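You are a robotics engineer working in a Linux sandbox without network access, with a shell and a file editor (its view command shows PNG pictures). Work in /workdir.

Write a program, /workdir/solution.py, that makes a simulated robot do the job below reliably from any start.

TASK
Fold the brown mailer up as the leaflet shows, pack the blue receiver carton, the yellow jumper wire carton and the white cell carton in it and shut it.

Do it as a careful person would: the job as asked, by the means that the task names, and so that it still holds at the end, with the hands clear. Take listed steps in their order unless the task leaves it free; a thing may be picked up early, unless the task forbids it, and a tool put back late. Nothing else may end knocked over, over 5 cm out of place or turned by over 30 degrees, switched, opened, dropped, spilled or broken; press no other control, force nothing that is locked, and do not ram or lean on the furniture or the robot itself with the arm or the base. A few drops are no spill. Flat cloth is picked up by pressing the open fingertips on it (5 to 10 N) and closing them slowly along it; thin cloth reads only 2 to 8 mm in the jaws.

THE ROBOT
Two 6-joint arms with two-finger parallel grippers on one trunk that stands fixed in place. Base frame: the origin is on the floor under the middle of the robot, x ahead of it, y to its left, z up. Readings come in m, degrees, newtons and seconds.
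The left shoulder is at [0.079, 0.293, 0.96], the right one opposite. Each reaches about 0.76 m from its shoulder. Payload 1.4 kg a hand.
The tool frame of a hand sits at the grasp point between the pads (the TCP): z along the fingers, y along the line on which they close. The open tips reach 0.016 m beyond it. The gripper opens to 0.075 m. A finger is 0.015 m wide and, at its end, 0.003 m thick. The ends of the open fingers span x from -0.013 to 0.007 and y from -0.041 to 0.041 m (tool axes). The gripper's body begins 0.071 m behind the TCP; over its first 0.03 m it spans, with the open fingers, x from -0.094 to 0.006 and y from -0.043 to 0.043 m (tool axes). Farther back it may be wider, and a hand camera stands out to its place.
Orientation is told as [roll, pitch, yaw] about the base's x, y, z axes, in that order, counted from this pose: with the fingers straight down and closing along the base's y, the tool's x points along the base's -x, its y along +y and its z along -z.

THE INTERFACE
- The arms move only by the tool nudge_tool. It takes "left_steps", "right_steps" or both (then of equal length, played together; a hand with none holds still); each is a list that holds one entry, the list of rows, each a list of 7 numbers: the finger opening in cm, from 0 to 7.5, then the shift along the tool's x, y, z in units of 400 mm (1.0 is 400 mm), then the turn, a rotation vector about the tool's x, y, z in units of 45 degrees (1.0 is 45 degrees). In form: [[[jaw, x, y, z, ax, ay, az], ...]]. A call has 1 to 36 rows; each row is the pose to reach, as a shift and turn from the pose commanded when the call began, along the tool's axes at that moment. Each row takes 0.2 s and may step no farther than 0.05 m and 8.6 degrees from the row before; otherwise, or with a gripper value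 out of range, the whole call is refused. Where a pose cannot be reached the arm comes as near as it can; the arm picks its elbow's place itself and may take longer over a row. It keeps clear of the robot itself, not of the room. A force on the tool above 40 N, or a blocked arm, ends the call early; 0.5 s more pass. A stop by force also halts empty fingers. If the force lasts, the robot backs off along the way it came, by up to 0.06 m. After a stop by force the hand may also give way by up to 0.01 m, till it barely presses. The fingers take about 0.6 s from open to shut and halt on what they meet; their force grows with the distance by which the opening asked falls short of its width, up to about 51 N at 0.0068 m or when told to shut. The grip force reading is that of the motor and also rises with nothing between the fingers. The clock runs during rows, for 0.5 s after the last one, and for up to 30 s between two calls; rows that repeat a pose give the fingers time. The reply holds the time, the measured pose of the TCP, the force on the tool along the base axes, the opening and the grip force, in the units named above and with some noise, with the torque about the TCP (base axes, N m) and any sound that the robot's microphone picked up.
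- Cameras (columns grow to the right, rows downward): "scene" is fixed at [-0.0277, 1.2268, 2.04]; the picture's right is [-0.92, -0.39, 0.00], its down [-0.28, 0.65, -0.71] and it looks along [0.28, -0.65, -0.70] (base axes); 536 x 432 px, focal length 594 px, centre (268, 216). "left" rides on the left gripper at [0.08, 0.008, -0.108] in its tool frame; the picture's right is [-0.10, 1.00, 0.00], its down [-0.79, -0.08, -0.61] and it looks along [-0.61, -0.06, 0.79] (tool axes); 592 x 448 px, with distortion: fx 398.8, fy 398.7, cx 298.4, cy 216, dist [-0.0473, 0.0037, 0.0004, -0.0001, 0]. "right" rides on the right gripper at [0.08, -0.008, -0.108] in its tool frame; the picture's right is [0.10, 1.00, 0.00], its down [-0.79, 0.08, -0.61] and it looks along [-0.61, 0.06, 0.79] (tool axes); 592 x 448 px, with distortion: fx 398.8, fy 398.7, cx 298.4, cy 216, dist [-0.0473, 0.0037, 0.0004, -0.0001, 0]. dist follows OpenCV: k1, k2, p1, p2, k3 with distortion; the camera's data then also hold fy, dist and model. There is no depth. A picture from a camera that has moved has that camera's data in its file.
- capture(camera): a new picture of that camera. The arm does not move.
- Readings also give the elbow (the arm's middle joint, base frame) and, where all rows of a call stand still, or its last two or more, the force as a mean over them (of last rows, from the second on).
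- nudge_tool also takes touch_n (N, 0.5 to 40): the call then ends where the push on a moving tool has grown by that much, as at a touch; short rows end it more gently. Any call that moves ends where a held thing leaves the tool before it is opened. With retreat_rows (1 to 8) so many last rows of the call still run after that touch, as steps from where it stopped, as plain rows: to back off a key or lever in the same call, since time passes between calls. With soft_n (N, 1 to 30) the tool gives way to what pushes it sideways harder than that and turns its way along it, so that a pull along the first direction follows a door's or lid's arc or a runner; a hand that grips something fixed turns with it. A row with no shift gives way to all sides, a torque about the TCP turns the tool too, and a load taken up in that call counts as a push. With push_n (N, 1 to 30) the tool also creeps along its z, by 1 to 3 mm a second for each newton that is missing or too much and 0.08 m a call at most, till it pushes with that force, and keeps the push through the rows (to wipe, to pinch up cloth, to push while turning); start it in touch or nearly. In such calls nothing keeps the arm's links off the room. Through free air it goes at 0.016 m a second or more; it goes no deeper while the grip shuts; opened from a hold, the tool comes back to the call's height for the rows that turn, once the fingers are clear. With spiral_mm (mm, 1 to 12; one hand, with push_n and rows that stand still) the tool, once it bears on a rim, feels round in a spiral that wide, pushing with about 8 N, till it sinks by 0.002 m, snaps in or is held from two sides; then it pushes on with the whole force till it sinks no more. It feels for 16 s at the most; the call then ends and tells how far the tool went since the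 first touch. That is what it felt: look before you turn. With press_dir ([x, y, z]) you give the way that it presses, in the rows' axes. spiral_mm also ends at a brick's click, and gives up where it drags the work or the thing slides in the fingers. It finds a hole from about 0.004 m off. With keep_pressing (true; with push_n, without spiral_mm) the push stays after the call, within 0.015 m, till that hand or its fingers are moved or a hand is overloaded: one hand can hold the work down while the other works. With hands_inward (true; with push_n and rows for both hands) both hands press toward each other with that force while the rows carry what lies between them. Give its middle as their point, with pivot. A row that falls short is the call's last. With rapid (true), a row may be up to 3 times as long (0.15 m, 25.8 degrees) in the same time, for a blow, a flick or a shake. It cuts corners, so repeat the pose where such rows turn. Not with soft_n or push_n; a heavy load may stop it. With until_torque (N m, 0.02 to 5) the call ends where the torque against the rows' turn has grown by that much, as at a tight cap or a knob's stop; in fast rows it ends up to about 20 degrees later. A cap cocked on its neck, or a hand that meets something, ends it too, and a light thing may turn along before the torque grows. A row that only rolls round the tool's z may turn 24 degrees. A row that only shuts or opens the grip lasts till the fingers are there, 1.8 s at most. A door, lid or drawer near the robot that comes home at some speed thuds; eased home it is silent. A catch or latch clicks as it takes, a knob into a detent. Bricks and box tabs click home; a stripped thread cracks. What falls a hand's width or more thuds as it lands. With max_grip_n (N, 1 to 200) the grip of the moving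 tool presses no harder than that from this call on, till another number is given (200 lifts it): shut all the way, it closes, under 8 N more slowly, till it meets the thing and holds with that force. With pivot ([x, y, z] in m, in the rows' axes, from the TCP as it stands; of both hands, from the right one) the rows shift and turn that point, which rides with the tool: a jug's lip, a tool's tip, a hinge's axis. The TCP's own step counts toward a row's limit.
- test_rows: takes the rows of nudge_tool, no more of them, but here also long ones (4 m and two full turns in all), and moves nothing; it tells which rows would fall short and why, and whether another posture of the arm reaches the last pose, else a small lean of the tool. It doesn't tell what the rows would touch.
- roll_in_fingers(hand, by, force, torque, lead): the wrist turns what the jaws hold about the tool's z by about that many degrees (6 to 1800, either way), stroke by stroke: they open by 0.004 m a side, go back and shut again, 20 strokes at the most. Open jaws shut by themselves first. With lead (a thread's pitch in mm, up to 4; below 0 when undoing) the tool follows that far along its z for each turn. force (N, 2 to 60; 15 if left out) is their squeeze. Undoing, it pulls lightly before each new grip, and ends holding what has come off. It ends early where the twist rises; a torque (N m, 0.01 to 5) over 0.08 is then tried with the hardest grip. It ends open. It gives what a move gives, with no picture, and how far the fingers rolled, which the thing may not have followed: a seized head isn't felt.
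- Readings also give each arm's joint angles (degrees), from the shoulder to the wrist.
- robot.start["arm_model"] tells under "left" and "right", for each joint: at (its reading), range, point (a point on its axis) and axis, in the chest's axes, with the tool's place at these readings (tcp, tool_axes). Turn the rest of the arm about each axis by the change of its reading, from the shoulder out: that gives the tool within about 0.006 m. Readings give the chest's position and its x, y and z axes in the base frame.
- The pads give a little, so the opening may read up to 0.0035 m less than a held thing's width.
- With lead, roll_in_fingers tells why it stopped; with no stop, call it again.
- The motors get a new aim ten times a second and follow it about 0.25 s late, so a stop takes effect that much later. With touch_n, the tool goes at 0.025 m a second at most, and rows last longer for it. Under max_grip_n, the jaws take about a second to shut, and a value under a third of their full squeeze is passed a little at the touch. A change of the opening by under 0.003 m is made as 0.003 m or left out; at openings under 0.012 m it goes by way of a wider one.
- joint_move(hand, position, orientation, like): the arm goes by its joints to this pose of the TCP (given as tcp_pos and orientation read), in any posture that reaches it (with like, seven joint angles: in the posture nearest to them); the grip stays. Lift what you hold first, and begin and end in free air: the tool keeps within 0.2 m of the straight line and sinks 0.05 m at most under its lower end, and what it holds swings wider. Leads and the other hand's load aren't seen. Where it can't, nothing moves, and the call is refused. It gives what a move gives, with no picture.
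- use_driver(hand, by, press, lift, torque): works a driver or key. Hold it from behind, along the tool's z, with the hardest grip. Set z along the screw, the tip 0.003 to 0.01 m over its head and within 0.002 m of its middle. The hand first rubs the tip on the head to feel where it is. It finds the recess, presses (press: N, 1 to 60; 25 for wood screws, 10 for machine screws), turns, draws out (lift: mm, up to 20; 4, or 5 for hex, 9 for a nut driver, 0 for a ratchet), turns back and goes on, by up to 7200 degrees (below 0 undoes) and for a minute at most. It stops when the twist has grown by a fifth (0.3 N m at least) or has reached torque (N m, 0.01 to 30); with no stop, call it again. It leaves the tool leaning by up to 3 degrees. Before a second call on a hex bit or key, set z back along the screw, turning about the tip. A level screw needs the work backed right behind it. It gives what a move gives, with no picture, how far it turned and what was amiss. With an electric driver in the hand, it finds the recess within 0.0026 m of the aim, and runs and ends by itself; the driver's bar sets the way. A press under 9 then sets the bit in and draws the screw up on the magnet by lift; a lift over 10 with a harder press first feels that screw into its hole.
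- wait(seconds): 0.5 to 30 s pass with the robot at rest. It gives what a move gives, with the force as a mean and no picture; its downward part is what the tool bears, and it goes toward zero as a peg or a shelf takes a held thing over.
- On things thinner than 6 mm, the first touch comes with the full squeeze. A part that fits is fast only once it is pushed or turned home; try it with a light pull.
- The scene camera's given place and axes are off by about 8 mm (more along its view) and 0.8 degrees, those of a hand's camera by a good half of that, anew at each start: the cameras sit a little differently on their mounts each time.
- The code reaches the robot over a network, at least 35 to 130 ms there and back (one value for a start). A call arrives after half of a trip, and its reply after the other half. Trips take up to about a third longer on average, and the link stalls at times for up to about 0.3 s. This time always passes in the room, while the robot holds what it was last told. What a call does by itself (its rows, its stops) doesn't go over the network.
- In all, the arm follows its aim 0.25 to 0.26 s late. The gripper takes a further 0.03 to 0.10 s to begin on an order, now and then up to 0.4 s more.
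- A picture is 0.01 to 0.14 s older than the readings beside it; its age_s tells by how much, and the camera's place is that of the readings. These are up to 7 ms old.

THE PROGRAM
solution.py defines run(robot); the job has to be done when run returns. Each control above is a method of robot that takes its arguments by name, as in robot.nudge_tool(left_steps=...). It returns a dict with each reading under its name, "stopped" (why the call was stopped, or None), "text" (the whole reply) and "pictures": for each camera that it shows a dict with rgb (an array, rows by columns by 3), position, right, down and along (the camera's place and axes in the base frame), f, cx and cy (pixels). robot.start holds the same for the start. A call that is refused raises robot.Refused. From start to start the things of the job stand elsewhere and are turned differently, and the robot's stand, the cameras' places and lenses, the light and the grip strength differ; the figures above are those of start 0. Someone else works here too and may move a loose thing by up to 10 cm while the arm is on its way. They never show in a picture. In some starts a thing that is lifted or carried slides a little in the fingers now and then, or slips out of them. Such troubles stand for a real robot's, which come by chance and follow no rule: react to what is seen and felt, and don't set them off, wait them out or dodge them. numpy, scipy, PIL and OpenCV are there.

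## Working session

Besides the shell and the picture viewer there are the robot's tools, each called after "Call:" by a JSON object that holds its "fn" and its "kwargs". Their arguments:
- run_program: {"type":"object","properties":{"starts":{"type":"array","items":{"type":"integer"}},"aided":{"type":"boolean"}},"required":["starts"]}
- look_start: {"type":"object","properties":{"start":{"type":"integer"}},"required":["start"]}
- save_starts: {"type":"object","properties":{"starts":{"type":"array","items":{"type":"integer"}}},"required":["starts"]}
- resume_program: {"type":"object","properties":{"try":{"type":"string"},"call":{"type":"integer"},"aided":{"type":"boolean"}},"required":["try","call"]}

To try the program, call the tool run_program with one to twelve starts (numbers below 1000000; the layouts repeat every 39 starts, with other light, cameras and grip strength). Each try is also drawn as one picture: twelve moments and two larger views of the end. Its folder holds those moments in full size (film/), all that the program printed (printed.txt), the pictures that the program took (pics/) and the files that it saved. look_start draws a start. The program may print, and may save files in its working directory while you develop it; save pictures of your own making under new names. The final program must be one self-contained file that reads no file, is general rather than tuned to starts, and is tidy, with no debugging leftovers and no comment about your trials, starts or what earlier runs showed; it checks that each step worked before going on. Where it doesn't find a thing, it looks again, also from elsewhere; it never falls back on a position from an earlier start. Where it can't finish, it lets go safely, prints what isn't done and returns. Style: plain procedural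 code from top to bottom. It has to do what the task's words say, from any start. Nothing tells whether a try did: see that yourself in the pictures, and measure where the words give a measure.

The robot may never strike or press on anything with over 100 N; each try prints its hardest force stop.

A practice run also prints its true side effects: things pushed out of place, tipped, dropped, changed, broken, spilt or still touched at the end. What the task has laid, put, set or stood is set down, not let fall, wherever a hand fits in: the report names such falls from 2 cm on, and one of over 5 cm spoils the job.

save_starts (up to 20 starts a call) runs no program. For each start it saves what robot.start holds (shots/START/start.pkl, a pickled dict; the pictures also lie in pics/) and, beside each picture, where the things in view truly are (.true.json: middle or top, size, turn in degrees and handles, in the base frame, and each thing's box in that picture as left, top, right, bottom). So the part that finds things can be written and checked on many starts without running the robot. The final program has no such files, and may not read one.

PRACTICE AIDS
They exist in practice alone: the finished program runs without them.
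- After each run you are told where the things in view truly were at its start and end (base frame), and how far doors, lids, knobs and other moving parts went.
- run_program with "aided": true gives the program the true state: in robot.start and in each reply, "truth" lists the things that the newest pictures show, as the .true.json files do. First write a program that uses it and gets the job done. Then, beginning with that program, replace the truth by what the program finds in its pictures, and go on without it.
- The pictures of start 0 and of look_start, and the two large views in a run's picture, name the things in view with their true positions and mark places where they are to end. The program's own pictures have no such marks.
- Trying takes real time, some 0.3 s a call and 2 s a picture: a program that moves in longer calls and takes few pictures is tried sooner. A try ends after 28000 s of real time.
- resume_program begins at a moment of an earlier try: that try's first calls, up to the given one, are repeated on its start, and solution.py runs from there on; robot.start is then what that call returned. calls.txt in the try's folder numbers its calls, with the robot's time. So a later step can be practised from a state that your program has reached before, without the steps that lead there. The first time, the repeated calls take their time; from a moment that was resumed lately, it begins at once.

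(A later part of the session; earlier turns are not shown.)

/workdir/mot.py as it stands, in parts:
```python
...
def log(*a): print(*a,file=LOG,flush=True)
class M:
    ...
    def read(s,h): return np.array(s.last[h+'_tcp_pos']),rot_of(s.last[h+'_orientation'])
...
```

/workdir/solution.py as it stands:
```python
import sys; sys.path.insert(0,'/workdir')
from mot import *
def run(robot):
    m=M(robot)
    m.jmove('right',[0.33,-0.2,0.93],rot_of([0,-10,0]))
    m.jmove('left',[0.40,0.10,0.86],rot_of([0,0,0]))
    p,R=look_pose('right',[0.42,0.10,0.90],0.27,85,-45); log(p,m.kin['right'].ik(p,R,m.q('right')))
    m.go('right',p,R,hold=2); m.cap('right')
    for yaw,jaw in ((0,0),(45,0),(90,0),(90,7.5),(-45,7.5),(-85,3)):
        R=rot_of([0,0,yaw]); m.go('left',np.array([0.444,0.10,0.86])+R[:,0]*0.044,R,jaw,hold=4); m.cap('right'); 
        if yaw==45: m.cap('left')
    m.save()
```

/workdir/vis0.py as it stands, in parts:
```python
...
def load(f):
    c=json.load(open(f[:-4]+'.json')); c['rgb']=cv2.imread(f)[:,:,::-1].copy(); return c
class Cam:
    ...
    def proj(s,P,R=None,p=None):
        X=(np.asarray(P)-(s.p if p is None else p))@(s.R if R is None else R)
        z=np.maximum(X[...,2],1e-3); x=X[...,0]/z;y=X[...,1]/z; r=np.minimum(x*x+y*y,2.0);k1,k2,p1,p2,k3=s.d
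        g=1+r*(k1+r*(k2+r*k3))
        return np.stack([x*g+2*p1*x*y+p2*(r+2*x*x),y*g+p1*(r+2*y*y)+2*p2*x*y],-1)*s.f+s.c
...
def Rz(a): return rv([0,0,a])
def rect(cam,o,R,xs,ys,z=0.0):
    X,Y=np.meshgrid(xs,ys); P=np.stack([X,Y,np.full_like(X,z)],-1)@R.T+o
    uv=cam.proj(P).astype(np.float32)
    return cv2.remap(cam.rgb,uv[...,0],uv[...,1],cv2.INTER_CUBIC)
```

View /workdir/v/a.png

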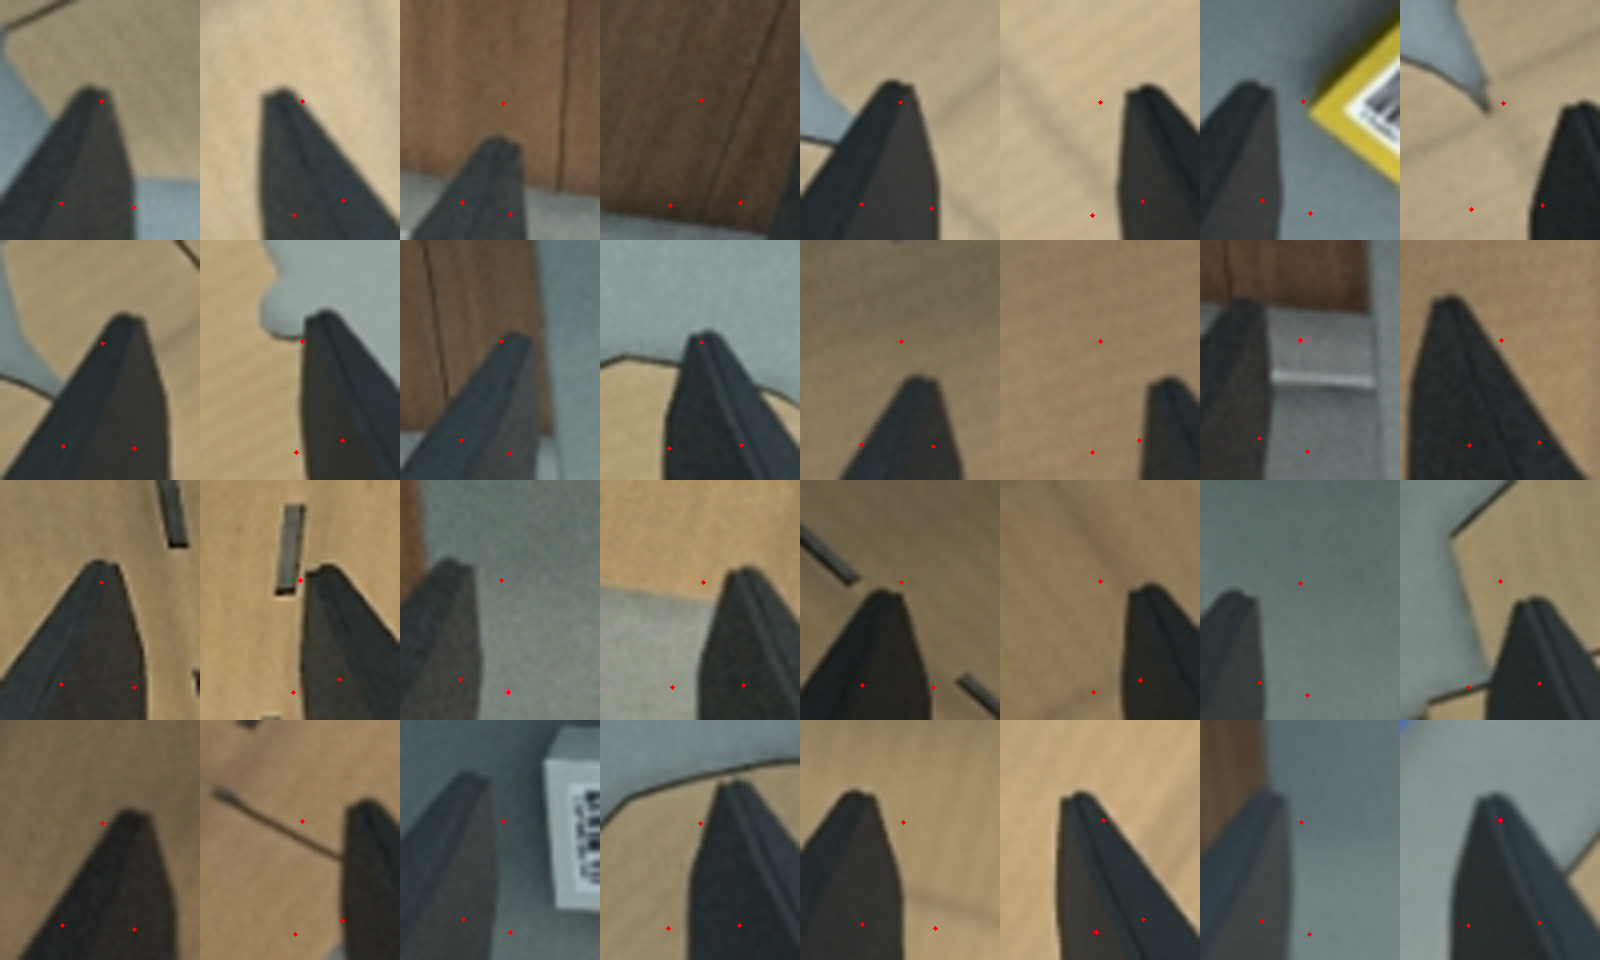

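```bash
cd /workdir
cat > truth.py <<'E'
import json,pickle,numpy as np
def truth(s):
    T={}
    for c in ['scene','left','right']:
        for t in json.load(open(f'/workdir/shots/{s}/pics/000_{c}.true.json'))['things']: T[t['name']]=t
    m=np.array(T['brown mailer']['centre']); 
    a=[]
    for n,ref in (('back wall',90),('front wall',-90),('left outer wall',180),('right outer wall',0),('left inner wall',180),('right inner wall',0),('lid',90)):
        t=T.get('brown mailer '+n)
        if t: d=np.array(t['centre'])-m; a.append((d[0]+1j*d[1])*np.exp(-1j*np.radians(ref))*np.hypot(d[0],d[1]))
    return np.array([m[0],m[1],np.angle(sum(a))]),T
def start(s): return pickle.load(open(f'/workdir/shots/{s}/start.pkl','rb'))
E
python3 - <<'E'
from vis0 import *
from truth import *
np.set_printoptions(precision=2,suppress=True,linewidth=200)
A=[];ims=[]
for s in range(39):
    b,T=truth(s);d=start(s);row=[]
    for h in ['scene','left']:
        c=Cam(d['pictures'][h]); R=Rz(b[2]);o=np.r_[b[:2],0.743]
        for pts in ([(x,y,0) for x in np.linspace(-.07,.07,9) for y in np.linspace(-.09,.24,12)],[(sx*x,y,0) for sx in(-1,1) for x in np.linspace(.17,.21,4) for y in np.linspace(.09,.2,8)]):
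            uv=c.proj(np.array(pts)@R.T+o).round().astype(int); ok=(uv>=0).all(1)&(uv<c.rgb.shape[1::-1]).all(1)
            v=c.rgb[uv[ok,1],uv[ok,0]].astype(float)+1; v=v[v.sum(1)>0.8*np.percentile(v.sum(1),80)] if len(v) else np.ones((1,3))*np.nan
            v=np.median(v,0); row+=[v[1],np.log(v[0]/v[1]),np.log(v[2]/v[1])]
    A.append(row)
    c=Cam(d['pictures']['scene']); im=rect(c,np.array([0,0,0.741]),np.eye(3),np.arange(0.05,0.95,0.004),np.arange(0.62,-0.40,-0.004)); ims.append(np.rot90(im))
A=np.array(A);print(np.nanpercentile(A,[0,10,50,90,100],axis=0))
ims+=[ims[0]*0]*1
cv2.imwrite('v/a.png',np.vstack([np.hstack(ims[i*8:i*8+8]) for i in range(5)])[:,:,::-1])
E
```

```text
[[113.     0.08  -0.38 115.5   -0.15  -0.11  99.     0.03  -0.38  47.    -0.19  -0.1 ]
 [124.2    0.1   -0.34 124.4   -0.11  -0.08 114.6    0.09  -0.33 102.5   -0.13  -0.07]
 [135.     0.15  -0.3  142.    -0.07  -0.04 139.     0.14  -0.29 135.    -0.09  -0.03]
 [164.4    0.17  -0.26 168.    -0.04  -0.   168.2    0.19  -0.25 162.4   -0.03   0.03]
 [173.     0.2   -0.21 186.    -0.01   0.04 181.5    0.21  -0.21 190.     0.     0.1 ]]
```

View /workdir/v/a.png

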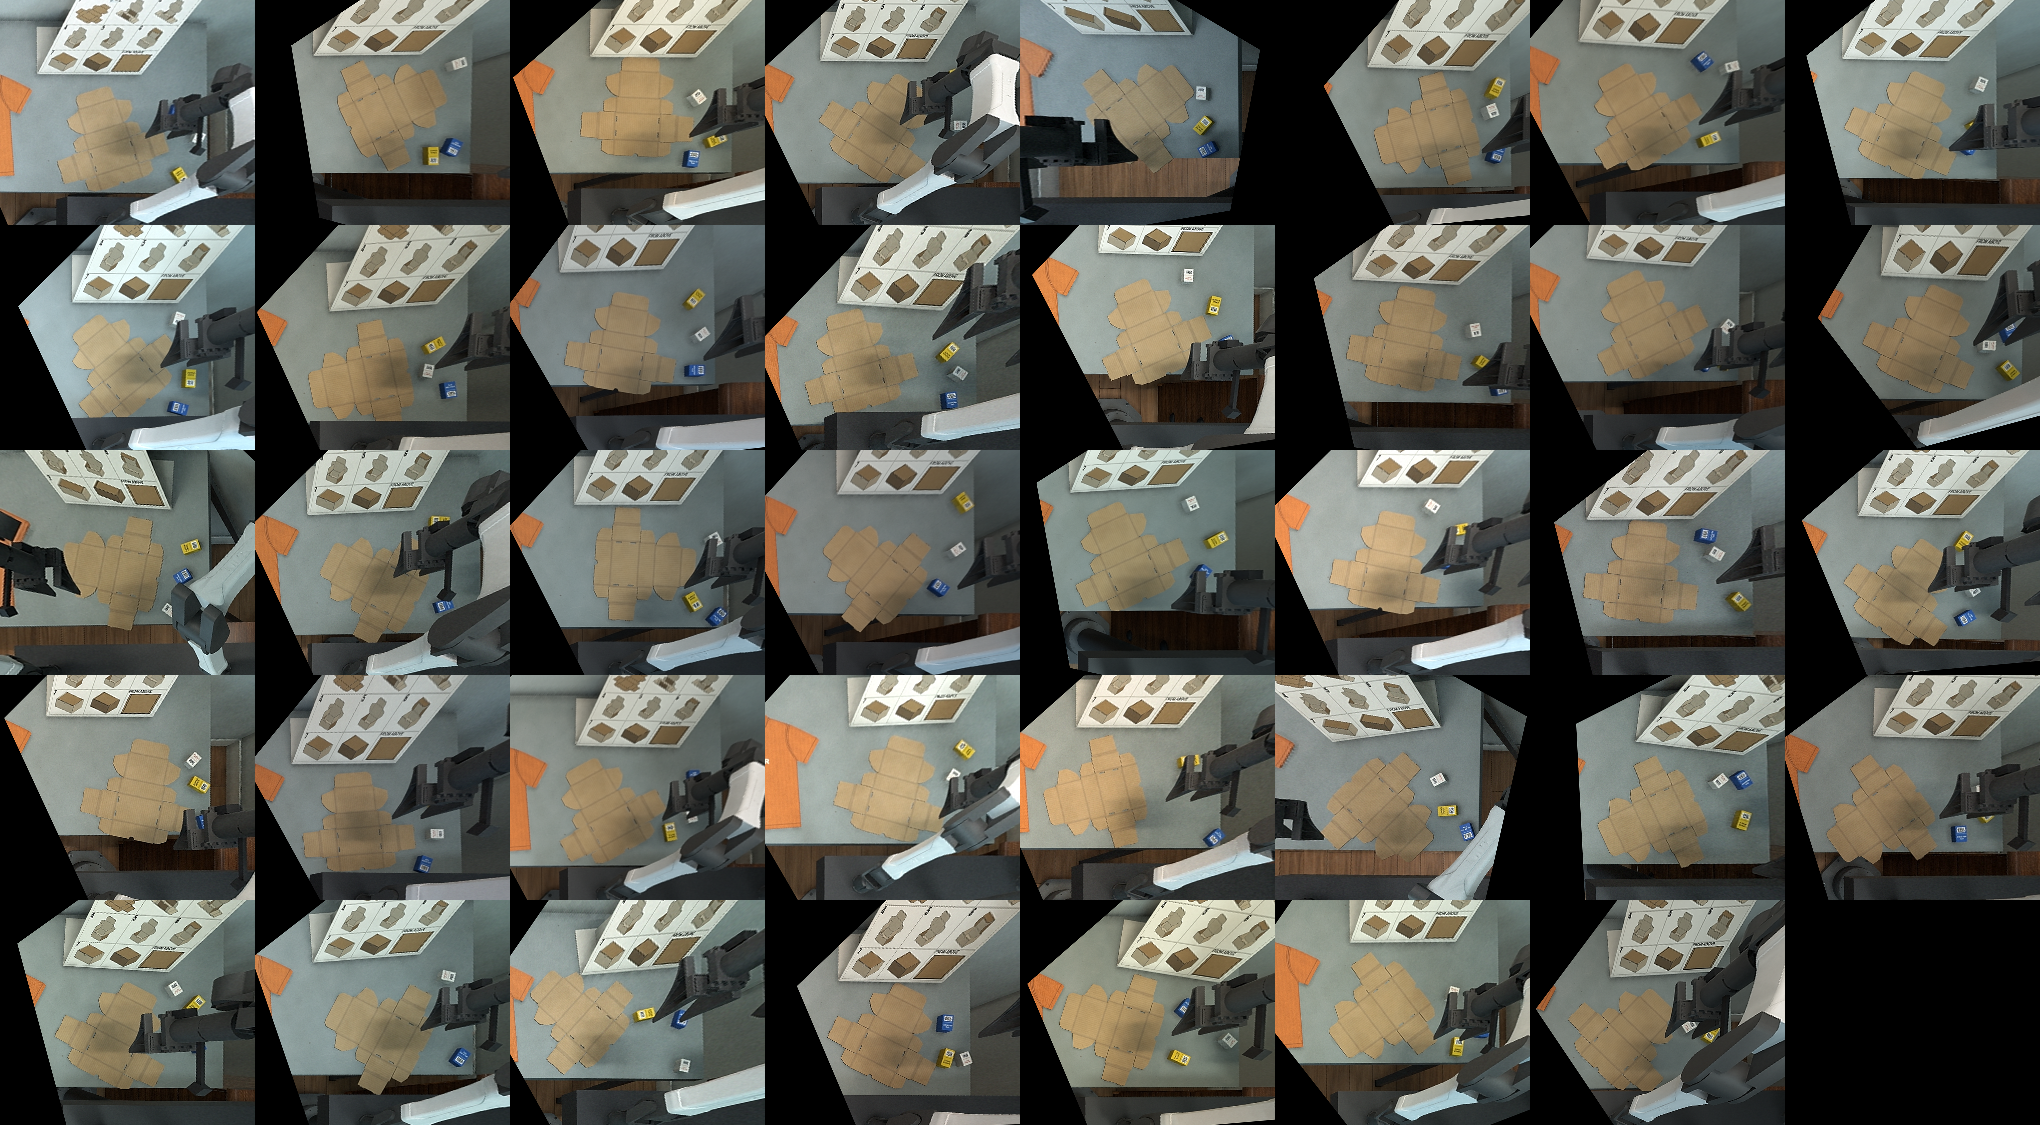

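```bash
cd /workdir; mkdir -p src; cat > src/a_core.py <<'E'
import numpy as np
import cv2
from scipy.ndimage import map_coordinates
from scipy.optimize import least_squares
from scipy.spatial.transform import Rotation

HANDS = ("left", "right")
SIDE = {"left": -1, "right": 1}
TABLE = 0.740
BOARD = 0.003
TIP = np.array([0.0, 0.0, 0.016])
DOWN = np.diag([-1.0, 1.0, -1.0])
JOINTS = [0, 1, 3, 4, 5, 6]
X, Y, Z = np.eye(3)

world = {}
arms = {}


class Unfinished(Exception):
    """A step that could not be done."""


# ---------------------------------------------------------------- geometry

def turn(vector):
    """The rotation matrix of a rotation vector."""
    return cv2.Rodrigues(np.asarray(vector, float))[0]


def spin(axis, degrees):
    return turn(np.asarray(axis, float) * np.radians(degrees))


def turn_of(matrix):
    return Rotation.from_matrix(matrix).as_rotvec()


def unit(vector):
    vector = np.asarray(vector, float)
    return vector / np.linalg.norm(vector, axis=-1, keepdims=True)


def frame(axes=np.eye(3), origin=(0, 0, 0)):
    result = np.eye(4)
    result[:3, :3] = axes
    result[:3, 3] = origin
    return result


def place(pose, points):
    return np.asarray(points, float) @ pose[:3, :3].T + pose[:3, 3]


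def flat_frame(x, y, angle, z=TABLE):
    return frame(turn(Z * angle), (x, y, z))


def heading(pose):
    return np.arctan2(pose[1, 0], pose[0, 0])


def wrap(angle):
    return (angle + np.pi) % (2 * np.pi) - np.pi


def blend(a, b, share):
    step = turn_of(b[:3, :3] @ a[:3, :3].T)
    return frame(turn(step * share) @ a[:3, :3], a[:3, 3] + share * (b[:3, 3] - a[:3, 3]))


def gap(a, b):
    """Distance in m and angle in degrees between two poses."""
    return (np.linalg.norm(a[:3, 3] - b[:3, 3]),
            np.degrees(np.linalg.norm(turn_of(a[:3, :3] @ b[:3, :3].T))))


def shifted(pose, step):
    return frame(pose[:3, :3], pose[:3, 3] + step)


# -------------------------------------------------------------- kinematics

def forward(hand, q, jacobian=False):
    """The pose of the fingertips at the joint angles q."""
    arm = arms[hand]
    axes, origin = np.eye(3), np.zeros(3)
    points, lines = np.empty((6, 3)), np.empty((6, 3))
    for i in range(6):
        point, line = arm["point"][i], arm["axis"][i]
        points[i], lines[i] = axes @ point + origin, axes @ line
        axes = axes @ turn(line * (q[i] - arm["at"][i]))
        origin = points[i] - axes @ point
    pose = frame(axes, origin) @ arm["home"]
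    if jacobian:
        return pose, np.vstack([np.cross(lines, pose[:3, 3] - points).T, lines.T])
    return pose


def inverse(hand, pose, q):
    """Joint angles near q for a pose of the fingertips, and by how much they miss it."""
    low, high = arms[hand]["range"].T
    weight = np.array([1, 1, 1, 0.1, 0.1, 0.1])
    q = np.array(q, float)
    for _ in range(40):
        now, jacobian = forward(hand, q, True)
        error = weight * np.r_[pose[:3, 3] - now[:3, 3], turn_of(pose[:3, :3] @ now[:3, :3].T)]
        if np.linalg.norm(error) < 1e-5:
            break
        jacobian = jacobian * weight[:, None]
        push = jacobian.T @ error
        jacobian[:, ((q <= low) & (push < 0)) | ((q >= high) & (push > 0))] = 0
        step = jacobian.T @ np.linalg.solve(jacobian @ jacobian.T + 1e-5 * np.eye(6), error)
        if np.abs(step).max() < 1e-6:
            break
        q = np.clip(q + step * min(1, 0.3 / np.abs(step).max()), low, high)
    return q, np.linalg.norm(error)


def read_pose(hand):
    reply = world["reply"]
    axes = Rotation.from_euler("xyz", reply[hand + "_orientation"], degrees=True).as_matrix() @ DOWN
    return frame(axes, reply[hand + "_tcp_pos"] + axes @ TIP)


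def read_joints(hand):
    q = np.radians(np.array(world["reply"][hand + "_joint angles"])[JOINTS])
    return inverse(hand, read_pose(hand), q)[0]


def true_pose(hand):
    """Where the fingertips are, by the readings and the calibration."""
    return forward(hand, read_joints(hand) + arms[hand]["offset"])


def set_up(robot):
    world.update(robot=robot, reply=robot.start)
    chest = np.array([0.0, 0.0, round(robot.start["chest position"][2], 3)])
    for hand in HANDS:
        model = robot.start["arm_model"][hand]
        axes = Rotation.from_matrix(np.array(model["tool_axes"]).T).as_matrix()
        arms[hand] = arm = {
            "at": np.radians(np.array(model["at"])[JOINTS]),
            "range": np.radians(np.array(model["range"])[JOINTS]),
            "point": np.array(model["point"])[JOINTS] + chest,
            "axis": unit(np.array(model["axis"])[JOINTS]),
            "home": frame(axes, model["tcp"] + chest + axes @ TIP),
            "offset": np.zeros(6),
            "friction": np.radians([0.35, 1.3, 1.0, 1.3, 1.1, 1.0]),
            "sag": np.zeros(6),
            "lead": np.zeros(6),
            "jaw": 0.075,
            "mount": camera_mount(hand),
            "lags": [],
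        }
        arm["q"] = read_joints(hand)
        arm["goal"] = arm["sent"] = forward(hand, arm["q"])


def camera_mount(hand):
    """The nominal pose of a hand's camera in the frame of the fingertips."""
    side = SIDE[hand]
    right, along = unit([0.1 * side, 0.995, 0.0]), unit([-0.607, 0.061 * side, 0.792])
    axes = Rotation.from_matrix(np.array([right, np.cross(along, right), along]).T).as_matrix()
    return frame(axes, np.array([0.08, -0.008 * side, -0.108]) - TIP)


# ------------------------------------------------------------------ motion

def send(aims, **options):
    """Plays lists of (commanded pose, opening), one for each moving hand."""
    count = max(len(rows) for rows in aims.values())
    aims = {hand: rows + rows[-1:] * (count - len(rows)) for hand, rows in aims.items()}
    to_tcp = frame(origin=-TIP)
    for first in range(0, count, 36):
        steps = {}
        for hand, rows in aims.items():
            back = np.linalg.inv(arms[hand]["sent"] @ to_tcp)
            steps[hand + "_steps"] = [[]]
            for pose, jaw in rows[first:first + 36]:
                step = back @ pose @ to_tcp
                row = np.r_[100 * jaw, step[:3, 3] / 0.4, turn_of(step[:3, :3]) / np.radians(45)]
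                steps[hand + "_steps"][0].append(row.tolist())
                arms[hand]["sent"], arms[hand]["jaw"] = pose, jaw
        world["reply"] = world["robot"].nudge_tool(**steps, **options)
        if world["reply"]["stopped"]:
            return False
    return True


def command(hand):
    """The pose to ask for, so that the soft joints come to rest at their goal."""
    arm = arms[hand]
    low, high = arm["range"].T
    return forward(hand, np.clip(arm["q"] - arm["offset"] + arm["lead"] + arm["sag"], low + 0.002, high - 0.002))


def plan(hand, poses, speed, jaw):
    """Rows through the poses, with a lead on each joint that makes up for its friction."""
    arm = arms[hand]
    rows = []
    for pose in poses:
        begin = arm["goal"]
        distance, angle = gap(begin, pose)
        count = max(1, int(np.ceil(distance / (0.2 * speed) - 0.01)), int(np.ceil(angle / 5.5)))
        for i in range(1, count + 1):
            q = inverse(hand, blend(begin, pose, i / count), arm["q"])[0]
            limit = np.maximum(arm["friction"], np.abs(arm["lead"]))
            arm["lead"] = np.clip(arm["lead"] + 8 * (q - arm["q"]), -limit, limit)
            if np.abs(q - arm["q"]).max() > 1e-3:
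                arm["lead"] = np.clip(arm["lead"], -arm["friction"], arm["friction"])
            arm["q"] = q
            rows.append((command(hand), jaw))
        arm["goal"] = pose
    return rows


def within_steps(aims):
    """Splits rows, for all hands alike, wherever one would step too far."""
    count = max(len(rows) for rows in aims.values())
    result = {hand: [] for hand in aims}
    last = {hand: arms[hand]["sent"] for hand in aims}
    for i in range(count):
        now = {hand: rows[min(i, len(rows) - 1)] for hand, rows in aims.items()}
        parts = max(int(np.ceil((np.array(gap(last[hand], now[hand][0])) / (0.045, 8.0)).max())) for hand in aims)
        parts = max(parts, 1)
        for hand, (pose, jaw) in now.items():
            result[hand] += [(blend(last[hand], pose, (k + 1) / parts), jaw) for k in range(parts)]
            last[hand] = pose
    return result


def move(paths, speed=0.15, jaw=None, rest=0, **options):
    """Takes the fingertips of one hand or both through lists of poses."""
    aims = {}
    for hand, poses in paths.items():
        opening = jaw.get(hand) if isinstance(jaw, dict) else jaw
        rows = plan(hand, poses, speed, arms[hand]["jaw"] if opening is None else opening)
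        aims[hand] = rows
    aims = {hand: rows + rows[-1:] * rest for hand, rows in within_steps(aims).items()}
    return send(aims, **options)


def settle(*hands, within=0.0012):
    """Corrects what friction has left of a move through free air."""
    for _ in range(4):
        aims = {}
        for hand in hands:
            arm = arms[hand]
            if gap(true_pose(hand), forward(hand, arm["q"]))[0] < within:
                continue
            error = arm["q"] - arm["offset"] - read_joints(hand)
            held = (arm["lead"] + error) * np.sign(error)
            fresh = np.sign(error) * np.maximum(held, 0.85 * arm["friction"])
            arm["lead"] = np.where(np.abs(error) > np.radians(0.1), fresh, arm["lead"] * 0.8)
            aims[hand] = [(command(hand), arm["jaw"])]
        if not aims:
            return
        send({hand: rows + rows[-1:] * 2 for hand, rows in within_steps(aims).items()})


def reachable(hand, poses, margin=3.0):
    """Whether the arm can go straight through the poses and stay clear of its joints' limits."""
    arm = arms[hand]
    q, begin = arm["q"], arm["goal"]
    low, high = arm["range"].T
    for pose in poses:
        for share in (0.25, 0.5, 0.75, 1.0):
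            q, miss = inverse(hand, blend(begin, pose, share), q)
            if miss > 1e-4:
                return False
        if np.minimum(q - low, high - q).min() < np.radians(margin):
            return False
        begin = pose
    return True


def tool(position, yaw=0.0, pitch=0.0, roll=0.0):
    """A pose of the fingertips: straight down, then rolled, pitched and turned."""
    return frame(spin(Z, yaw) @ spin(Y, pitch) @ spin(X, roll) @ DOWN, position)
E
cat > src/b_vision.py <<'E'
# ----------------------------------------------------------------- cameras

def take(name):
    """A picture with its lens and, for a hand's camera, the joint angles that go with it."""
    data = world["robot"].capture(camera=name)["pictures"][name]
    return view_of(name, data)


def view_of(name, data):
    axes = Rotation.from_matrix(np.array([data["right"], data["down"], data["along"]]).T).as_matrix()
    view = {"name": name, "rgb": np.asarray(data["rgb"]), "pose": frame(axes, data["position"]),
            "focal": np.array([data["f"], data.get("fy", data["f"])]),
            "centre": np.array([data["cx"], data["cy"]]) - 0.5,
            "lens": np.array(data.get("dist", np.zeros(5)), float)}
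    if name in HANDS:
        arm = arms[name]
        view["q"] = inverse(name, view["pose"] @ np.linalg.inv(camera_mount(name)), read_joints(name))[0]
        view["jaw"] = world["reply"][name + "_grip_width"]
        view["pose"] = forward(name, view["q"] + arm["offset"]) @ arm["mount"]
    elif "scene" in world:
        view["pose"] = world["scene"]
    view["free"] = free_pixels(view)
    return view


def project(view, points, pose=None):
    pose = view["pose"] if pose is None else pose
    local = (np.asarray(points) - pose[:3, 3]) @ pose[:3, :3]
    depth = np.maximum(local[..., 2], 1e-3)
    x, y = local[..., 0] / depth, local[..., 1] / depth
    square = np.minimum(x * x + y * y, 2.0)
    k1, k2, p1, p2, k3 = view["lens"]
    gain = 1 + square * (k1 + square * (k2 + square * k3))
    bent = np.stack([x * gain + 2 * p1 * x * y + p2 * (square + 2 * x * x),
                     y * gain + 2 * p2 * x * y + p1 * (square + 2 * y * y)], -1)
    return bent * view["focal"] + view["centre"]


def sample(image, pixels, outside=np.nan, order=1):
    return map_coordinates(image, [pixels[..., 1], pixels[..., 0]], order=order, cval=outside)


FINGER = np.array([(0.0065, 0.0, 0.0), (0.0065, 0.0025, 0.0), (-0.006, 0.0, 0.0), (-0.006, 0.0025, 0.0),
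                   (0.0065, 0.0, -0.075), (0.0065, 0.027, -0.072), (-0.075, 0.0, -0.062), (-0.075, 0.027, -0.062)])


def finger_corners(jaw):
    return [(FINGER + (0, jaw / 2, 0)) * (1, side, 1) for side in (-1, 1)]


def free_pixels(view):
    """Zero where the camera's own gripper may be in the picture."""
    free = np.ones(view["rgb"].shape[:2], np.uint8)
    if view["name"] in HANDS:
        arm = arms[view["name"]]
        body = [(x, y, -0.072) for x in (0.004, -0.09) for y in (-0.06, 0.06)] + [(0.004, y, -0.1) for y in (-0.06, 0.06)]
        for corners in finger_corners(view["jaw"]) + [np.array(body)]:
            pixels = project(view, corners, arm["mount"]).clip(-2000, 2000)
            cv2.fillConvexPoly(free, cv2.convexHull(pixels.round().astype(np.int32)), 0)
        width = 7 if arm.get("calibrated") else 41
        free = cv2.erode(free, cv2.getStructuringElement(cv2.MORPH_ELLIPSE, (width, width)))
    return free


def top_view(view, image, xs, ys, z, pose=np.eye(4)):
    """An image as seen on a level grid; NaN where the camera doesn't see the grid."""
    gx, gy = np.meshgrid(xs, ys)
    pixels = project(view, place(pose, np.stack([gx, gy, np.full_like(gx, z)], -1)))
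    return np.where(sample(view["free"], pixels, 0, 0) > 0, sample(image, pixels), np.nan)


def warmth(view, blur=0.8):
    """Log of red over blue: about 0.45 on card and 0 on the table."""
    rgb = cv2.GaussianBlur(view["rgb"].astype(np.float32), (0, 0), blur) + 4
    return np.log(rgb[..., 0] / rgb[..., 2])


def card_votes(view):
    """+1 where the picture has the card's colour, -1 on plain grey, 0 where it can't tell."""
    rgb = cv2.GaussianBlur(view["rgb"].astype(np.float32), (0, 0), 1.0) + 4
    warm, red = np.log(rgb[..., 0] / rgb[..., 2]), np.log(rgb[..., 0] / rgb[..., 1])
    lit = rgb[..., 1] > 0.45 * np.percentile(rgb[..., 1], 80)
    card = (warm > 0.2) & (warm < 0.7) & (red > 0) & (red < 0.27)
    return np.where(lit, np.where(card, 1.0, -1.0), 0.0).astype(np.float32)


# --------------------------------------------------------------- the blank
# Its frame: the middle of the base's underside, x to the right wall, y to the lid.

HALF_OUTLINE = np.array([
    (10, -116.6), (87.3, -116.6), (87.3, -114.8), (111, -113.5), (135.6, -100), (135.6, -61), (132, -58),
    (90, -58), (90, -55.5), (153.9, -55.5), (153.9, -52.3), (220.3, -48.3), (220.3, 48.3), (153.9, 52.3),
    (153.9, 55.5), (90, 55.5), (90, 58), (132, 58), (135.6, 61), (135.6, 100), (111, 113.5), (87.3, 114.8),
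    (80, 118), (90, 120), (101, 125.5), (111, 133), (122, 146), (133, 164), (133, 196), (81, 215.5),
    (81, 222), (76, 222), (76, 265), (71, 277), (60, 281.5), (0, 281.5)]) / 1000
OUTLINE = np.vstack([HALF_OUTLINE, HALF_OUTLINE[::-1] * (-1, 1)])
SLOT = np.array([(82, 17), (82, 39), (86.5, 39), (86.5, 17)]) / 1000


def outline_marks():
    """Points along the blank's cut edges and slots, with their outward directions."""
    edges = list(zip(HALF_OUTLINE, HALF_OUTLINE[1:]))
    for slot in (SLOT, SLOT[::-1] * (1, -1)):
        edges += list(zip(slot, np.roll(slot, -1, 0)))
    points, outward = [], []
    for a, b in edges:
        length = np.linalg.norm(b - a)
        if length < 0.008 or 0.055 < abs(a[1]) < 0.059 and a[1] == b[1]:
            continue
        for along in np.arange(0.003, length - 0.0029, 0.005):
            for side in (1, -1):
                points.append(np.r_[(a + (b - a) * along / length) * (side, 1), BOARD])
                outward.append(np.array([(b[1] - a[1]) * side, a[0] - b[0], 0]) / length)
    return np.array(points), np.array(outward)


def search_blank(views):
    """The flat blank's rough pose and how well it fits, by matching its shape to the card's colour."""
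    cell = 0.005
    xs, ys = np.arange(-0.15, 1.0, cell), np.arange(-0.5, 0.8, cell)
    votes = sum(np.nan_to_num(top_view(v, card_votes(v), xs, ys, TABLE + BOARD)) for v in views)
    votes = np.clip(votes, -1, 1).astype(np.float32)
    half, best = 64, (-1, None)
    for angle in np.radians(np.arange(0, 360, 3)):
        shape = np.zeros((2 * half + 1,) * 2, np.uint8)
        corners = OUTLINE @ turn(Z * angle)[:2, :2].T / cell + half
        cv2.fillPoly(shape, [(corners * 16).round().astype(np.int32)], 1, shift=4)
        rim = cv2.dilate(shape, np.ones((9, 9), np.uint8)) - shape
        pattern = (0.5 * shape / shape.sum() - 0.5 * rim / rim.sum()).astype(np.float32)
        _, score, _, (i, j) = cv2.minMaxLoc(cv2.matchTemplate(votes, pattern, cv2.TM_CCORR))
        if score > best[0]:
            best = (score, flat_frame(xs[i + half], ys[j + half], angle))
    return best[1], best[0]


def find_edges(view, image, points, outward, reach, least, pose=None):
    """Seeks a fall of the image across each mark; gives the marks found, their pixels and directions."""
    pixels = project(view, points, pose)
    along = project(view, points + np.cross(Z, outward) * 1e-3, pose) - pixels
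    across = unit(along[:, ::-1] * (1, -1) + 1e-9)
    across *= np.sign(((project(view, points + outward * 1e-3, pose) - pixels) * across).sum(1))[:, None]
    steps = np.arange(-reach - 1, reach + 1.01, 0.25)
    line = pixels[:, None] + steps[:, None] * across[:, None]
    profile = sample(image, line)
    fall = np.nan_to_num(profile[:, :-8] - profile[:, 8:]) * sample(view["free"], line[:, 4:-4], 0, 0)
    index = fall.argmax(1)
    found = (fall.max(1) > least) & (index > 0) & (index < fall.shape[1] - 1)
    found &= sample(view["free"], pixels, 0, 0) > 0
    return found, (pixels + steps[4:-4][index][:, None] * across)[found], across[found]


def nudged(pose, change):
    return frame(turn(change[:3]) @ pose[:3, :3], pose[:3, 3] + change[3:])


def fit_camera(view, blank, reaches=(30, 18, 10, 5, 3, 2)):
    """Fits the camera's pose to the blank's edges; keeps the edges found in the view."""
    rgb = cv2.GaussianBlur(view["rgb"].astype(np.float32), (0, 0), 0.8)
    image = rgb[..., 0] - rgb[..., 2]
    marks, outward = outline_marks()
    points, outward = place(blank, marks), outward @ blank[:3, :3].T
    pose = view["pose"]
    for reach in reaches:
        found, pixels, across = find_edges(view, image, points, outward, reach, 12, pose)
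        if found.sum() < 30:
            return False

        def misses(change):
            now = nudged(pose, change)
            prior = np.r_[turn_of(now[:3, :3] @ view["pose"][:3, :3].T) / 0.03, (now - view["pose"])[:3, 3] / 0.008]
            return np.r_[((project(view, points[found], now) - pixels) * across).sum(1), prior * reach / 4]

        fit = least_squares(misses, np.zeros(6), loss="cauchy", f_scale=max(0.5, reach / 4))
        pose = nudged(pose, fit.x)
    good = np.abs(fit.fun[:-6]) < 1.2
    view.update(fitted=pose, marks=marks[found][good], pixels=pixels[good], across=across[good])
    seen = sample(view["free"], project(view, points, pose), 0, 0).sum()
    return good.sum() > max(40, 0.55 * seen)


def fingertip_pixels(views):
    """Where the two open fingers end in a hand's pictures."""
    grey = np.percentile([view["rgb"].astype(np.float32).mean(2) for view in views], 70, axis=0)
    mount = camera_mount(views[0]["name"])
    tips = []
    for corners in finger_corners(views[0]["jaw"]):
        u, v = project(views[0], corners[0], mount).round().astype(int)
        patch = cv2.resize(grey[v - 35:v + 55, u - 45:u + 45], None, fx=4, fy=4, interpolation=cv2.INTER_CUBIC)
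        dark = patch < (np.percentile(patch[240:], 10) + np.median(patch[:80])) / 2
        _, labels, stats, _ = cv2.connectedComponentsWithStats(dark.astype(np.uint8))
        rows, columns = np.nonzero(labels == 1 + stats[1:, cv2.CC_STAT_AREA].argmax())
        end = np.argsort(rows, kind="stable")[:600]
        tips.append((np.array([columns[end].mean(), rows[end].mean()]) + 0.5) / 4 - 0.5 + (u - 45, v - 35))
    return np.array(tips)
E
cat > build.py <<'E'
import sys,glob
def lib(): return '\n\n'.join(open(f).read() for f in sorted(glob.glob('/workdir/src/*.py')))
if __name__=='__main__':
    open('/workdir/solution.py','w').write(lib()+''.join('\n\n'+open(f).read() for f in sys.argv[1:]))
E
cat > off.py <<'E'
import build,types
exec(build.lib())
from truth import truth,start
np.set_printoptions(precision=2,suppress=True,linewidth=200)
def begin(s):
    d=start(s); world.clear(); arms.clear(); set_up(types.SimpleNamespace(start=d)); return {n:view_of(n,d['pictures'][n]) for n in d['pictures']}
E
python3 - <<'E'
from off import *
import time
M=[];T={h:[] for h in HANDS}
for s in range(39):
    V=begin(s);t=time.time();b,_=truth(s)
    p,sc=search_blank([V['scene']]); ok=fit_camera(V['scene'],p,(8,4,2,2))
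    print(s,'%.2f'%sc,np.round((p[:2,3]-b[:2])*1000),'%.0f'%np.degrees(wrap(heading(p)-b[2])),ok,len(V['scene']['marks']),end=' | ' if s%3<2 else '\n')
    for h in HANDS:
        c=Rotation.from_matrix((np.linalg.inv(read_pose(h))@frame(np.array([start(s)['pictures'][h][k] for k in('right','down','along')]).T))[:3,:3]@camera_mount(h)[:3,:3].T).as_rotvec(); M.append(c*[SIDE[h],1,SIDE[h]])
        t=fingertip_pixels([V[h]]); nom=np.array([project(V[h],c[0],camera_mount(h)) for c in finger_corners(.075)]); T[h].append((t-nom).ravel())
print(np.degrees(np.mean(M,0)))
for h in HANDS:
    t=np.array(T[h]); ok=(np.abs(t).max(1)<24)&(np.abs(t[:,1]-t[:,3])<6)&(np.abs(t[:,0]-t[:,2])<16); print(h,ok.sum(),t[ok].mean(0),t[ok].std(0))
E
```

```text
0 0.85 [-21.   1.] 0 True 275 | 1 0.90 [  6. -22.] 1 True 300 | 2 0.91 [ 8. -3.] -0 True 285
3 0.83 [19.  5.] 0 True 258 | 4 0.68 [20. 25.] -2 True 210 | 5 0.93 [ 1. -6.] -0 True 265
6 0.85 [-6.  0.] -0 True 264 | 7 0.89 [-13.  -5.] 1 True 298 | 8 0.81 [10.  2.] 1 True 235
9 0.85 [ 3. -6.] 0 True 237 | 10 0.81 [10.  3.] 1 True 268 | 11 0.91 [ 0. -8.] 0 True 282
12 0.80 [-1. -6.] 0 True 272 | 13 0.93 [-11.  -3.] -1 True 283 | 14 0.92 [29. -1.] 1 True 291
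15 0.95 [  4. -10.] -1 True 302 | 16 0.82 [ 2. -2.] 0 True 252 | 17 0.77 [14. -9.] 1 True 230
18 0.93 [-10. -14.] 0 True 288 | 19 0.83 [-6. -2.] 1 True 246 | 20 0.91 [  6. -15.] -0 True 267
21 0.83 [15. 38.] -0 True 290 | 22 0.95 [ 4. -3.] 1 True 285 | 23 0.80 [-3. 11.] -2 True 265
24 0.81 [ 8. -2.] -0 True 271 | 25 0.87 [-22.   4.] 1 True 283 | 26 0.88 [-17.  27.] 2 True 291
27 0.92 [27. 13.] -0 True 293 | 28 0.90 [ 8. 23.] 1 True 280 | 29 0.81 [ 1. 33.] -1 True 255
30 0.88 [-8. -5.] 0 True 275 | 31 0.80 [ -6. -21.] 1 True 273 | 32 0.81 [-2. -7.] -0 True 276
33 0.82 [ -1. -32.] 0 True 248 | 34 0.86 [-20.  37.] 0 True 278 | 35 0.91 [-3.  8.] -1 True 296
36 0.93 [-7.  1.] -0 True 272 | 37 0.93 [ -3. -10.] -0 True 277 | 38 0.86 [-10.  21.] -1 True 284
[-0.01 -0.15  0.15]
left 35 [-5.18  3.81  1.98  3.71] [ 7.68  6.36 10.42  6.75]
right 9 [-3.64  3.24  4.15  3.39] [8.88 5.33 5.69 5.75]
```

```bash
cd /workdir; python3 - <<'E'
from off import *
np.set_printoptions(precision=5)
for v in ((-28.47,-31.35,91.78),(-30.57,-27.74,81.09)): print(turn(np.radians(v)).T)
E
python3 - <<'E'
import re
s=open('/workdir/src/a_core.py').read()
s=s.replace("unit([-0.607, 0.061 * side, 0.792])","unit([-0.6094, 0.0609 * side, 0.7905])").replace("unit([0.1 * side, 0.995, 0.0])","unit([0.1 * side, 1.0, 0.0])")
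open('/workdir/src/a_core.py','w').write(s)
E
cat > src/c_calib.py <<'E'
# ------------------------------------------------------------- calibration

def park_pose(hand):
    side = SIDE[hand]
    return tool((0.25, -0.36 * side, 0.93), yaw=15 * side)


def go(hand, *poses, speed=0.2, jaw=None, rest=0):
    return move({hand: list(poses)}, speed, jaw, rest)


def synchronise(hand):
    """Makes the pose that the arm is commanded to known, by a joint move to where it stands."""
    arm = arms[hand]
    q = read_joints(hand)
    pose = forward(hand, q)
    angles = Rotation.from_matrix(pose[:3, :3] @ DOWN).as_euler("xyz", degrees=True)
    world["reply"] = world["robot"].joint_move(hand=hand, position=place(pose, -TIP).tolist(),
                                               orientation=angles.tolist(),
                                               like=world["reply"][hand + "_joint angles"])
    arm.update(sent=pose, q=q + arm["offset"], lead=np.zeros(6))
    arm["goal"] = forward(hand, arm["q"])


def looking_pose(hand, target, distance, yaw, pitch, roll=0.0):
    """A pose from which the hand's camera has the target in the clear part of its picture."""
    camera = tool((0, 0, 0), yaw, pitch, roll) @ arms[hand]["mount"]
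    sight = camera[:3, :3] @ unit([0, -0.2, 1])
    return tool(target - distance * sight - camera[:3, 3], yaw, pitch, roll)


def bearing(hand, point):
    base = arms[hand]["point"][0]
    return np.degrees(np.arctan2(point[1] - base[1], point[0] - base[0]))


def survey(hand, blank):
    """Pictures of the flat blank from varied postures."""
    arm = arms[hand]
    target = place(blank, (0, 0.03, BOARD))
    views = []
    for yaw, pitch, roll, distance in ((0, 5, 0, 0.36), (-55, 0, 15, 0.26), (-25, -15, -15, 0.30),
                                       (10, 20, 0, 0.24), (30, -10, 15, 0.32), (65, 5, -10, 0.26)):
        for share in (1.0, 0.7, 0.4, 0.0):
            pose = looking_pose(hand, target, distance, bearing(hand, target) + share * yaw,
                                share * pitch - 12 * (1 - share), share * roll)
            if pose[2, 3] > TABLE + 0.04 and reachable(hand, [pose]):
                before = arm["q"]
                go(hand, pose, speed=0.2, jaw=0.075, rest=3)
                arm["lags"].append((np.sign(arm["lead"]) * (np.abs(arm["lead"]) > 0.9 * arm["friction"]),
                                    inverse(hand, arm["sent"], arm["q"])[0] - read_joints(hand)))
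                view = take(hand)
                if fit_camera(view, blank):
                    views.append(view)
                break
    return views


def learn_friction(hand):
    """Friction and sag of each joint, from how far it stayed behind its commands."""
    arm = arms[hand]
    ways, lags = np.array(arm["lags"]).transpose(1, 2, 0)
    for joint, (way, lag) in enumerate(zip(ways, lags)):
        terms = np.vstack([np.c_[way, np.ones(len(way))][way != 0], np.eye(2)])
        values = np.r_[lag[way != 0], arm["friction"][joint], arm["sag"][joint]]
        arm["friction"][joint], arm["sag"][joint] = np.linalg.lstsq(terms, values, rcond=None)[0]


def calibrate(views, blank):
    """Finds the joints' zero errors, the cameras' mounts and the blank's pose from pictures of it."""
    hands = [hand for hand in HANDS if any(view["name"] == hand for view in views)]
    own = {hand: [view for view in views if view["name"] == hand] for hand in hands}
    tips = {hand: fingertip_pixels(own[hand]) for hand in hands}
    tip_marks = np.array([(0.0047, side * (0.0375 + 0.0012), 0) for side in (-1, 1)])
    middle = np.array([0, 0.03, BOARD])

    def unpack(values):
        parts = dict(zip(hands, values[3:].reshape(-1, 12)))
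        moved = flat_frame(blank[0, 3] + values[0], blank[1, 3] + values[1], heading(blank) + values[2])
        return moved, {hand: (part[:6], nudged(camera_mount(hand), part[6:]), part) for hand, part in parts.items()}

    def misses(values):
        moved, parts = unpack(values)
        result = []
        for hand, (offset, mount, part) in parts.items():
            result += [part[:6] / 0.025, part[6:9] / 0.006, part[9:] / 0.003,
                       (project(own[hand][0], tip_marks, mount) - tips[hand]).ravel() / 0.5]
            for view in own[hand]:
                error = np.linalg.inv(moved) @ forward(hand, view["q"] + offset) @ mount @ view["sees"]
                result += [(place(error, middle) - middle) / 0.0008, turn_of(error[:3, :3]) / 0.005]
        return np.concatenate(result)

    for view in views:
        view.setdefault("sees", np.linalg.inv(view["fitted"]) @ blank)
    fit = least_squares(misses, np.zeros(3 + 12 * len(hands)), loss="soft_l1", f_scale=2.0, x_scale=0.01)
    moved, parts = unpack(fit.x)
    for hand, (offset, mount, _) in parts.items():
        arm = arms[hand]
        arm["q"] = arm["q"] - arm["offset"] + offset
        arm.update(offset=offset, mount=mount, calibrated=True, goal=forward(hand, arm["q"]))
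    world["calibration"] = np.sqrt(np.mean(fit.fun ** 2))
    return moved
E
cat > dev.py <<'E'
# ---- development helpers (not part of the final program)
import pickle,os,sys,time as _time,traceback
np.set_printoptions(precision=4,suppress=True,linewidth=200)
_LOG=open('log.txt','a')
def log(*a): print(*a,file=_LOG,flush=True)
class Proxy:
    def __init__(s,robot,n=0): s.r=robot;s.n=n;s.start=robot.start;s.Refused=robot.Refused;s.truth={}
    def __getattr__(s,name):
        f=getattr(s.r,name)
        def call(**k):
            s.n+=1; r=f(**k)
            for t in r.get('truth') or []: s.truth[t['name']]=dict(t,n=s.n)
            if r.get('stopped'): log('STOP',s.n,r['stopped'])
            if 'click' in r['text'] or 'sound' in r['text'] or 'thud' in r['text']: log('SOUND',s.n,[l for l in r['text'].split('\n') if 'click' in l or 'sound' in l or 'thud' in l])
            return r
        return call
def checkpoint(name):
    n=world['robot'].n
    pickle.dump((n,{k:v for k,v in world.items() if k!='robot'},arms),open(f'ck_{name}.pkl','wb')); log('CK',name,n)
def restore(robot,run,name):
    import glob
    n,w,a=pickle.load(open(glob.glob(f'/workdir/runs/{run:03d}_*/ck_{name}.pkl')[0],'rb'))
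    world.update(w);arms.update(a);world['robot']=Proxy(robot,n)
_SN=[0]
def snap(tag,*cams):
    out=[]
    for c in cams or ('scene',):
        v=take(c);_SN[0]+=1;out.append(v)
        cv2.imwrite(f's{_SN[0]:03d}_{tag}_{c[0]}.png',v['rgb'][:,:,::-1]); pickle.dump(v,open(f's{_SN[0]:03d}.pkl','wb'))
    log(tag,angles()); return out
def angles():
    T=world['robot'].truth; n=world['robot'].n
    s=' '.join(''.join(w[0] for w in k.split()[2:])+('d' if k.endswith('lid') else '')+('g' if k.endswith('wing') else '')+'=%.0f'%t['now'] for k,t in sorted(T.items()) if 'now' in t and t['n']>n-4 and abs(t['now'])>0.6)
    m=T.get('brown mailer')
    return s+(f" | {m['centre']} {m['yaw']} t{m['tilt']}" if m else '')
def where(hand,B=None):
    p=true_pose(hand); g=arms[hand]['goal']
    if B is not None: p=np.linalg.inv(B)@p; g=np.linalg.inv(B)@g
    return f"{hand[0]} at {np.round(p[:3,3]*1000,1)} goal {np.round(g[:3,3]*1000,1)} dq {np.round(np.degrees(inverse(hand,arms[hand]['sent'],arms[hand]['q'])[0]-read_joints(hand)),1)} F {world['reply'][hand+'_contact_force']}"
E
cat > e.py <<'E'
def run(robot):
    set_up(Proxy(robot))
    for h in HANDS: synchronise(h)
    move({h:[park_pose(h)] for h in HANDS},0.2)
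    blank,score=search_blank([take('scene')])
    views=[]
    for h in HANDS:
        views+=survey(h,blank); go(h,park_pose(h)); log(h,len(views)); learn_friction(h)
    blank=calibrate(views,blank); world['box']=blank
    log(blank[:3,3],np.degrees(heading(blank)),world['calibration'])
    for h in HANDS:
        a=arms[h];log(h,np.degrees(a['offset']),(a['mount']-camera_mount(h))[:3,3]*1000,np.degrees(a['friction']),np.degrees(a['sag']))
    checkpoint('cal')
    B=blank
    for p in ((0,0,0.05),(-0.1,0,0.03),(-0.1,-0.05,0.02),(-0.1,-0.05,0.01),(-0.095,-0.05,0.01),(-0.2,0.0,0.01)):
        go('left',tool(place(B,p),-20),jaw=0.0,rest=2); log(where('left',B)); settle('left'); log('   ',where('left',B))
    go('left',tool(place(B,(-0.05,0,0.01))))
    for z in (6,4,2,0,-3,-6,-10,-15):
        go('left',tool(place(B,(-0.05,0,z/1000))),speed=0.03,rest=2); log(where('left',B))
E
python3 build.py dev.py e.py
```

```text
[[-0.09758  0.99523 -0.00052]
 [-0.78694 -0.07748 -0.61215]
 [-0.60927 -0.05933  0.79074]]
[[ 0.09751  0.99523  0.00023]
 [-0.78684  0.07723 -0.6123 ]
 [-0.6094   0.05952  0.79062]]
```

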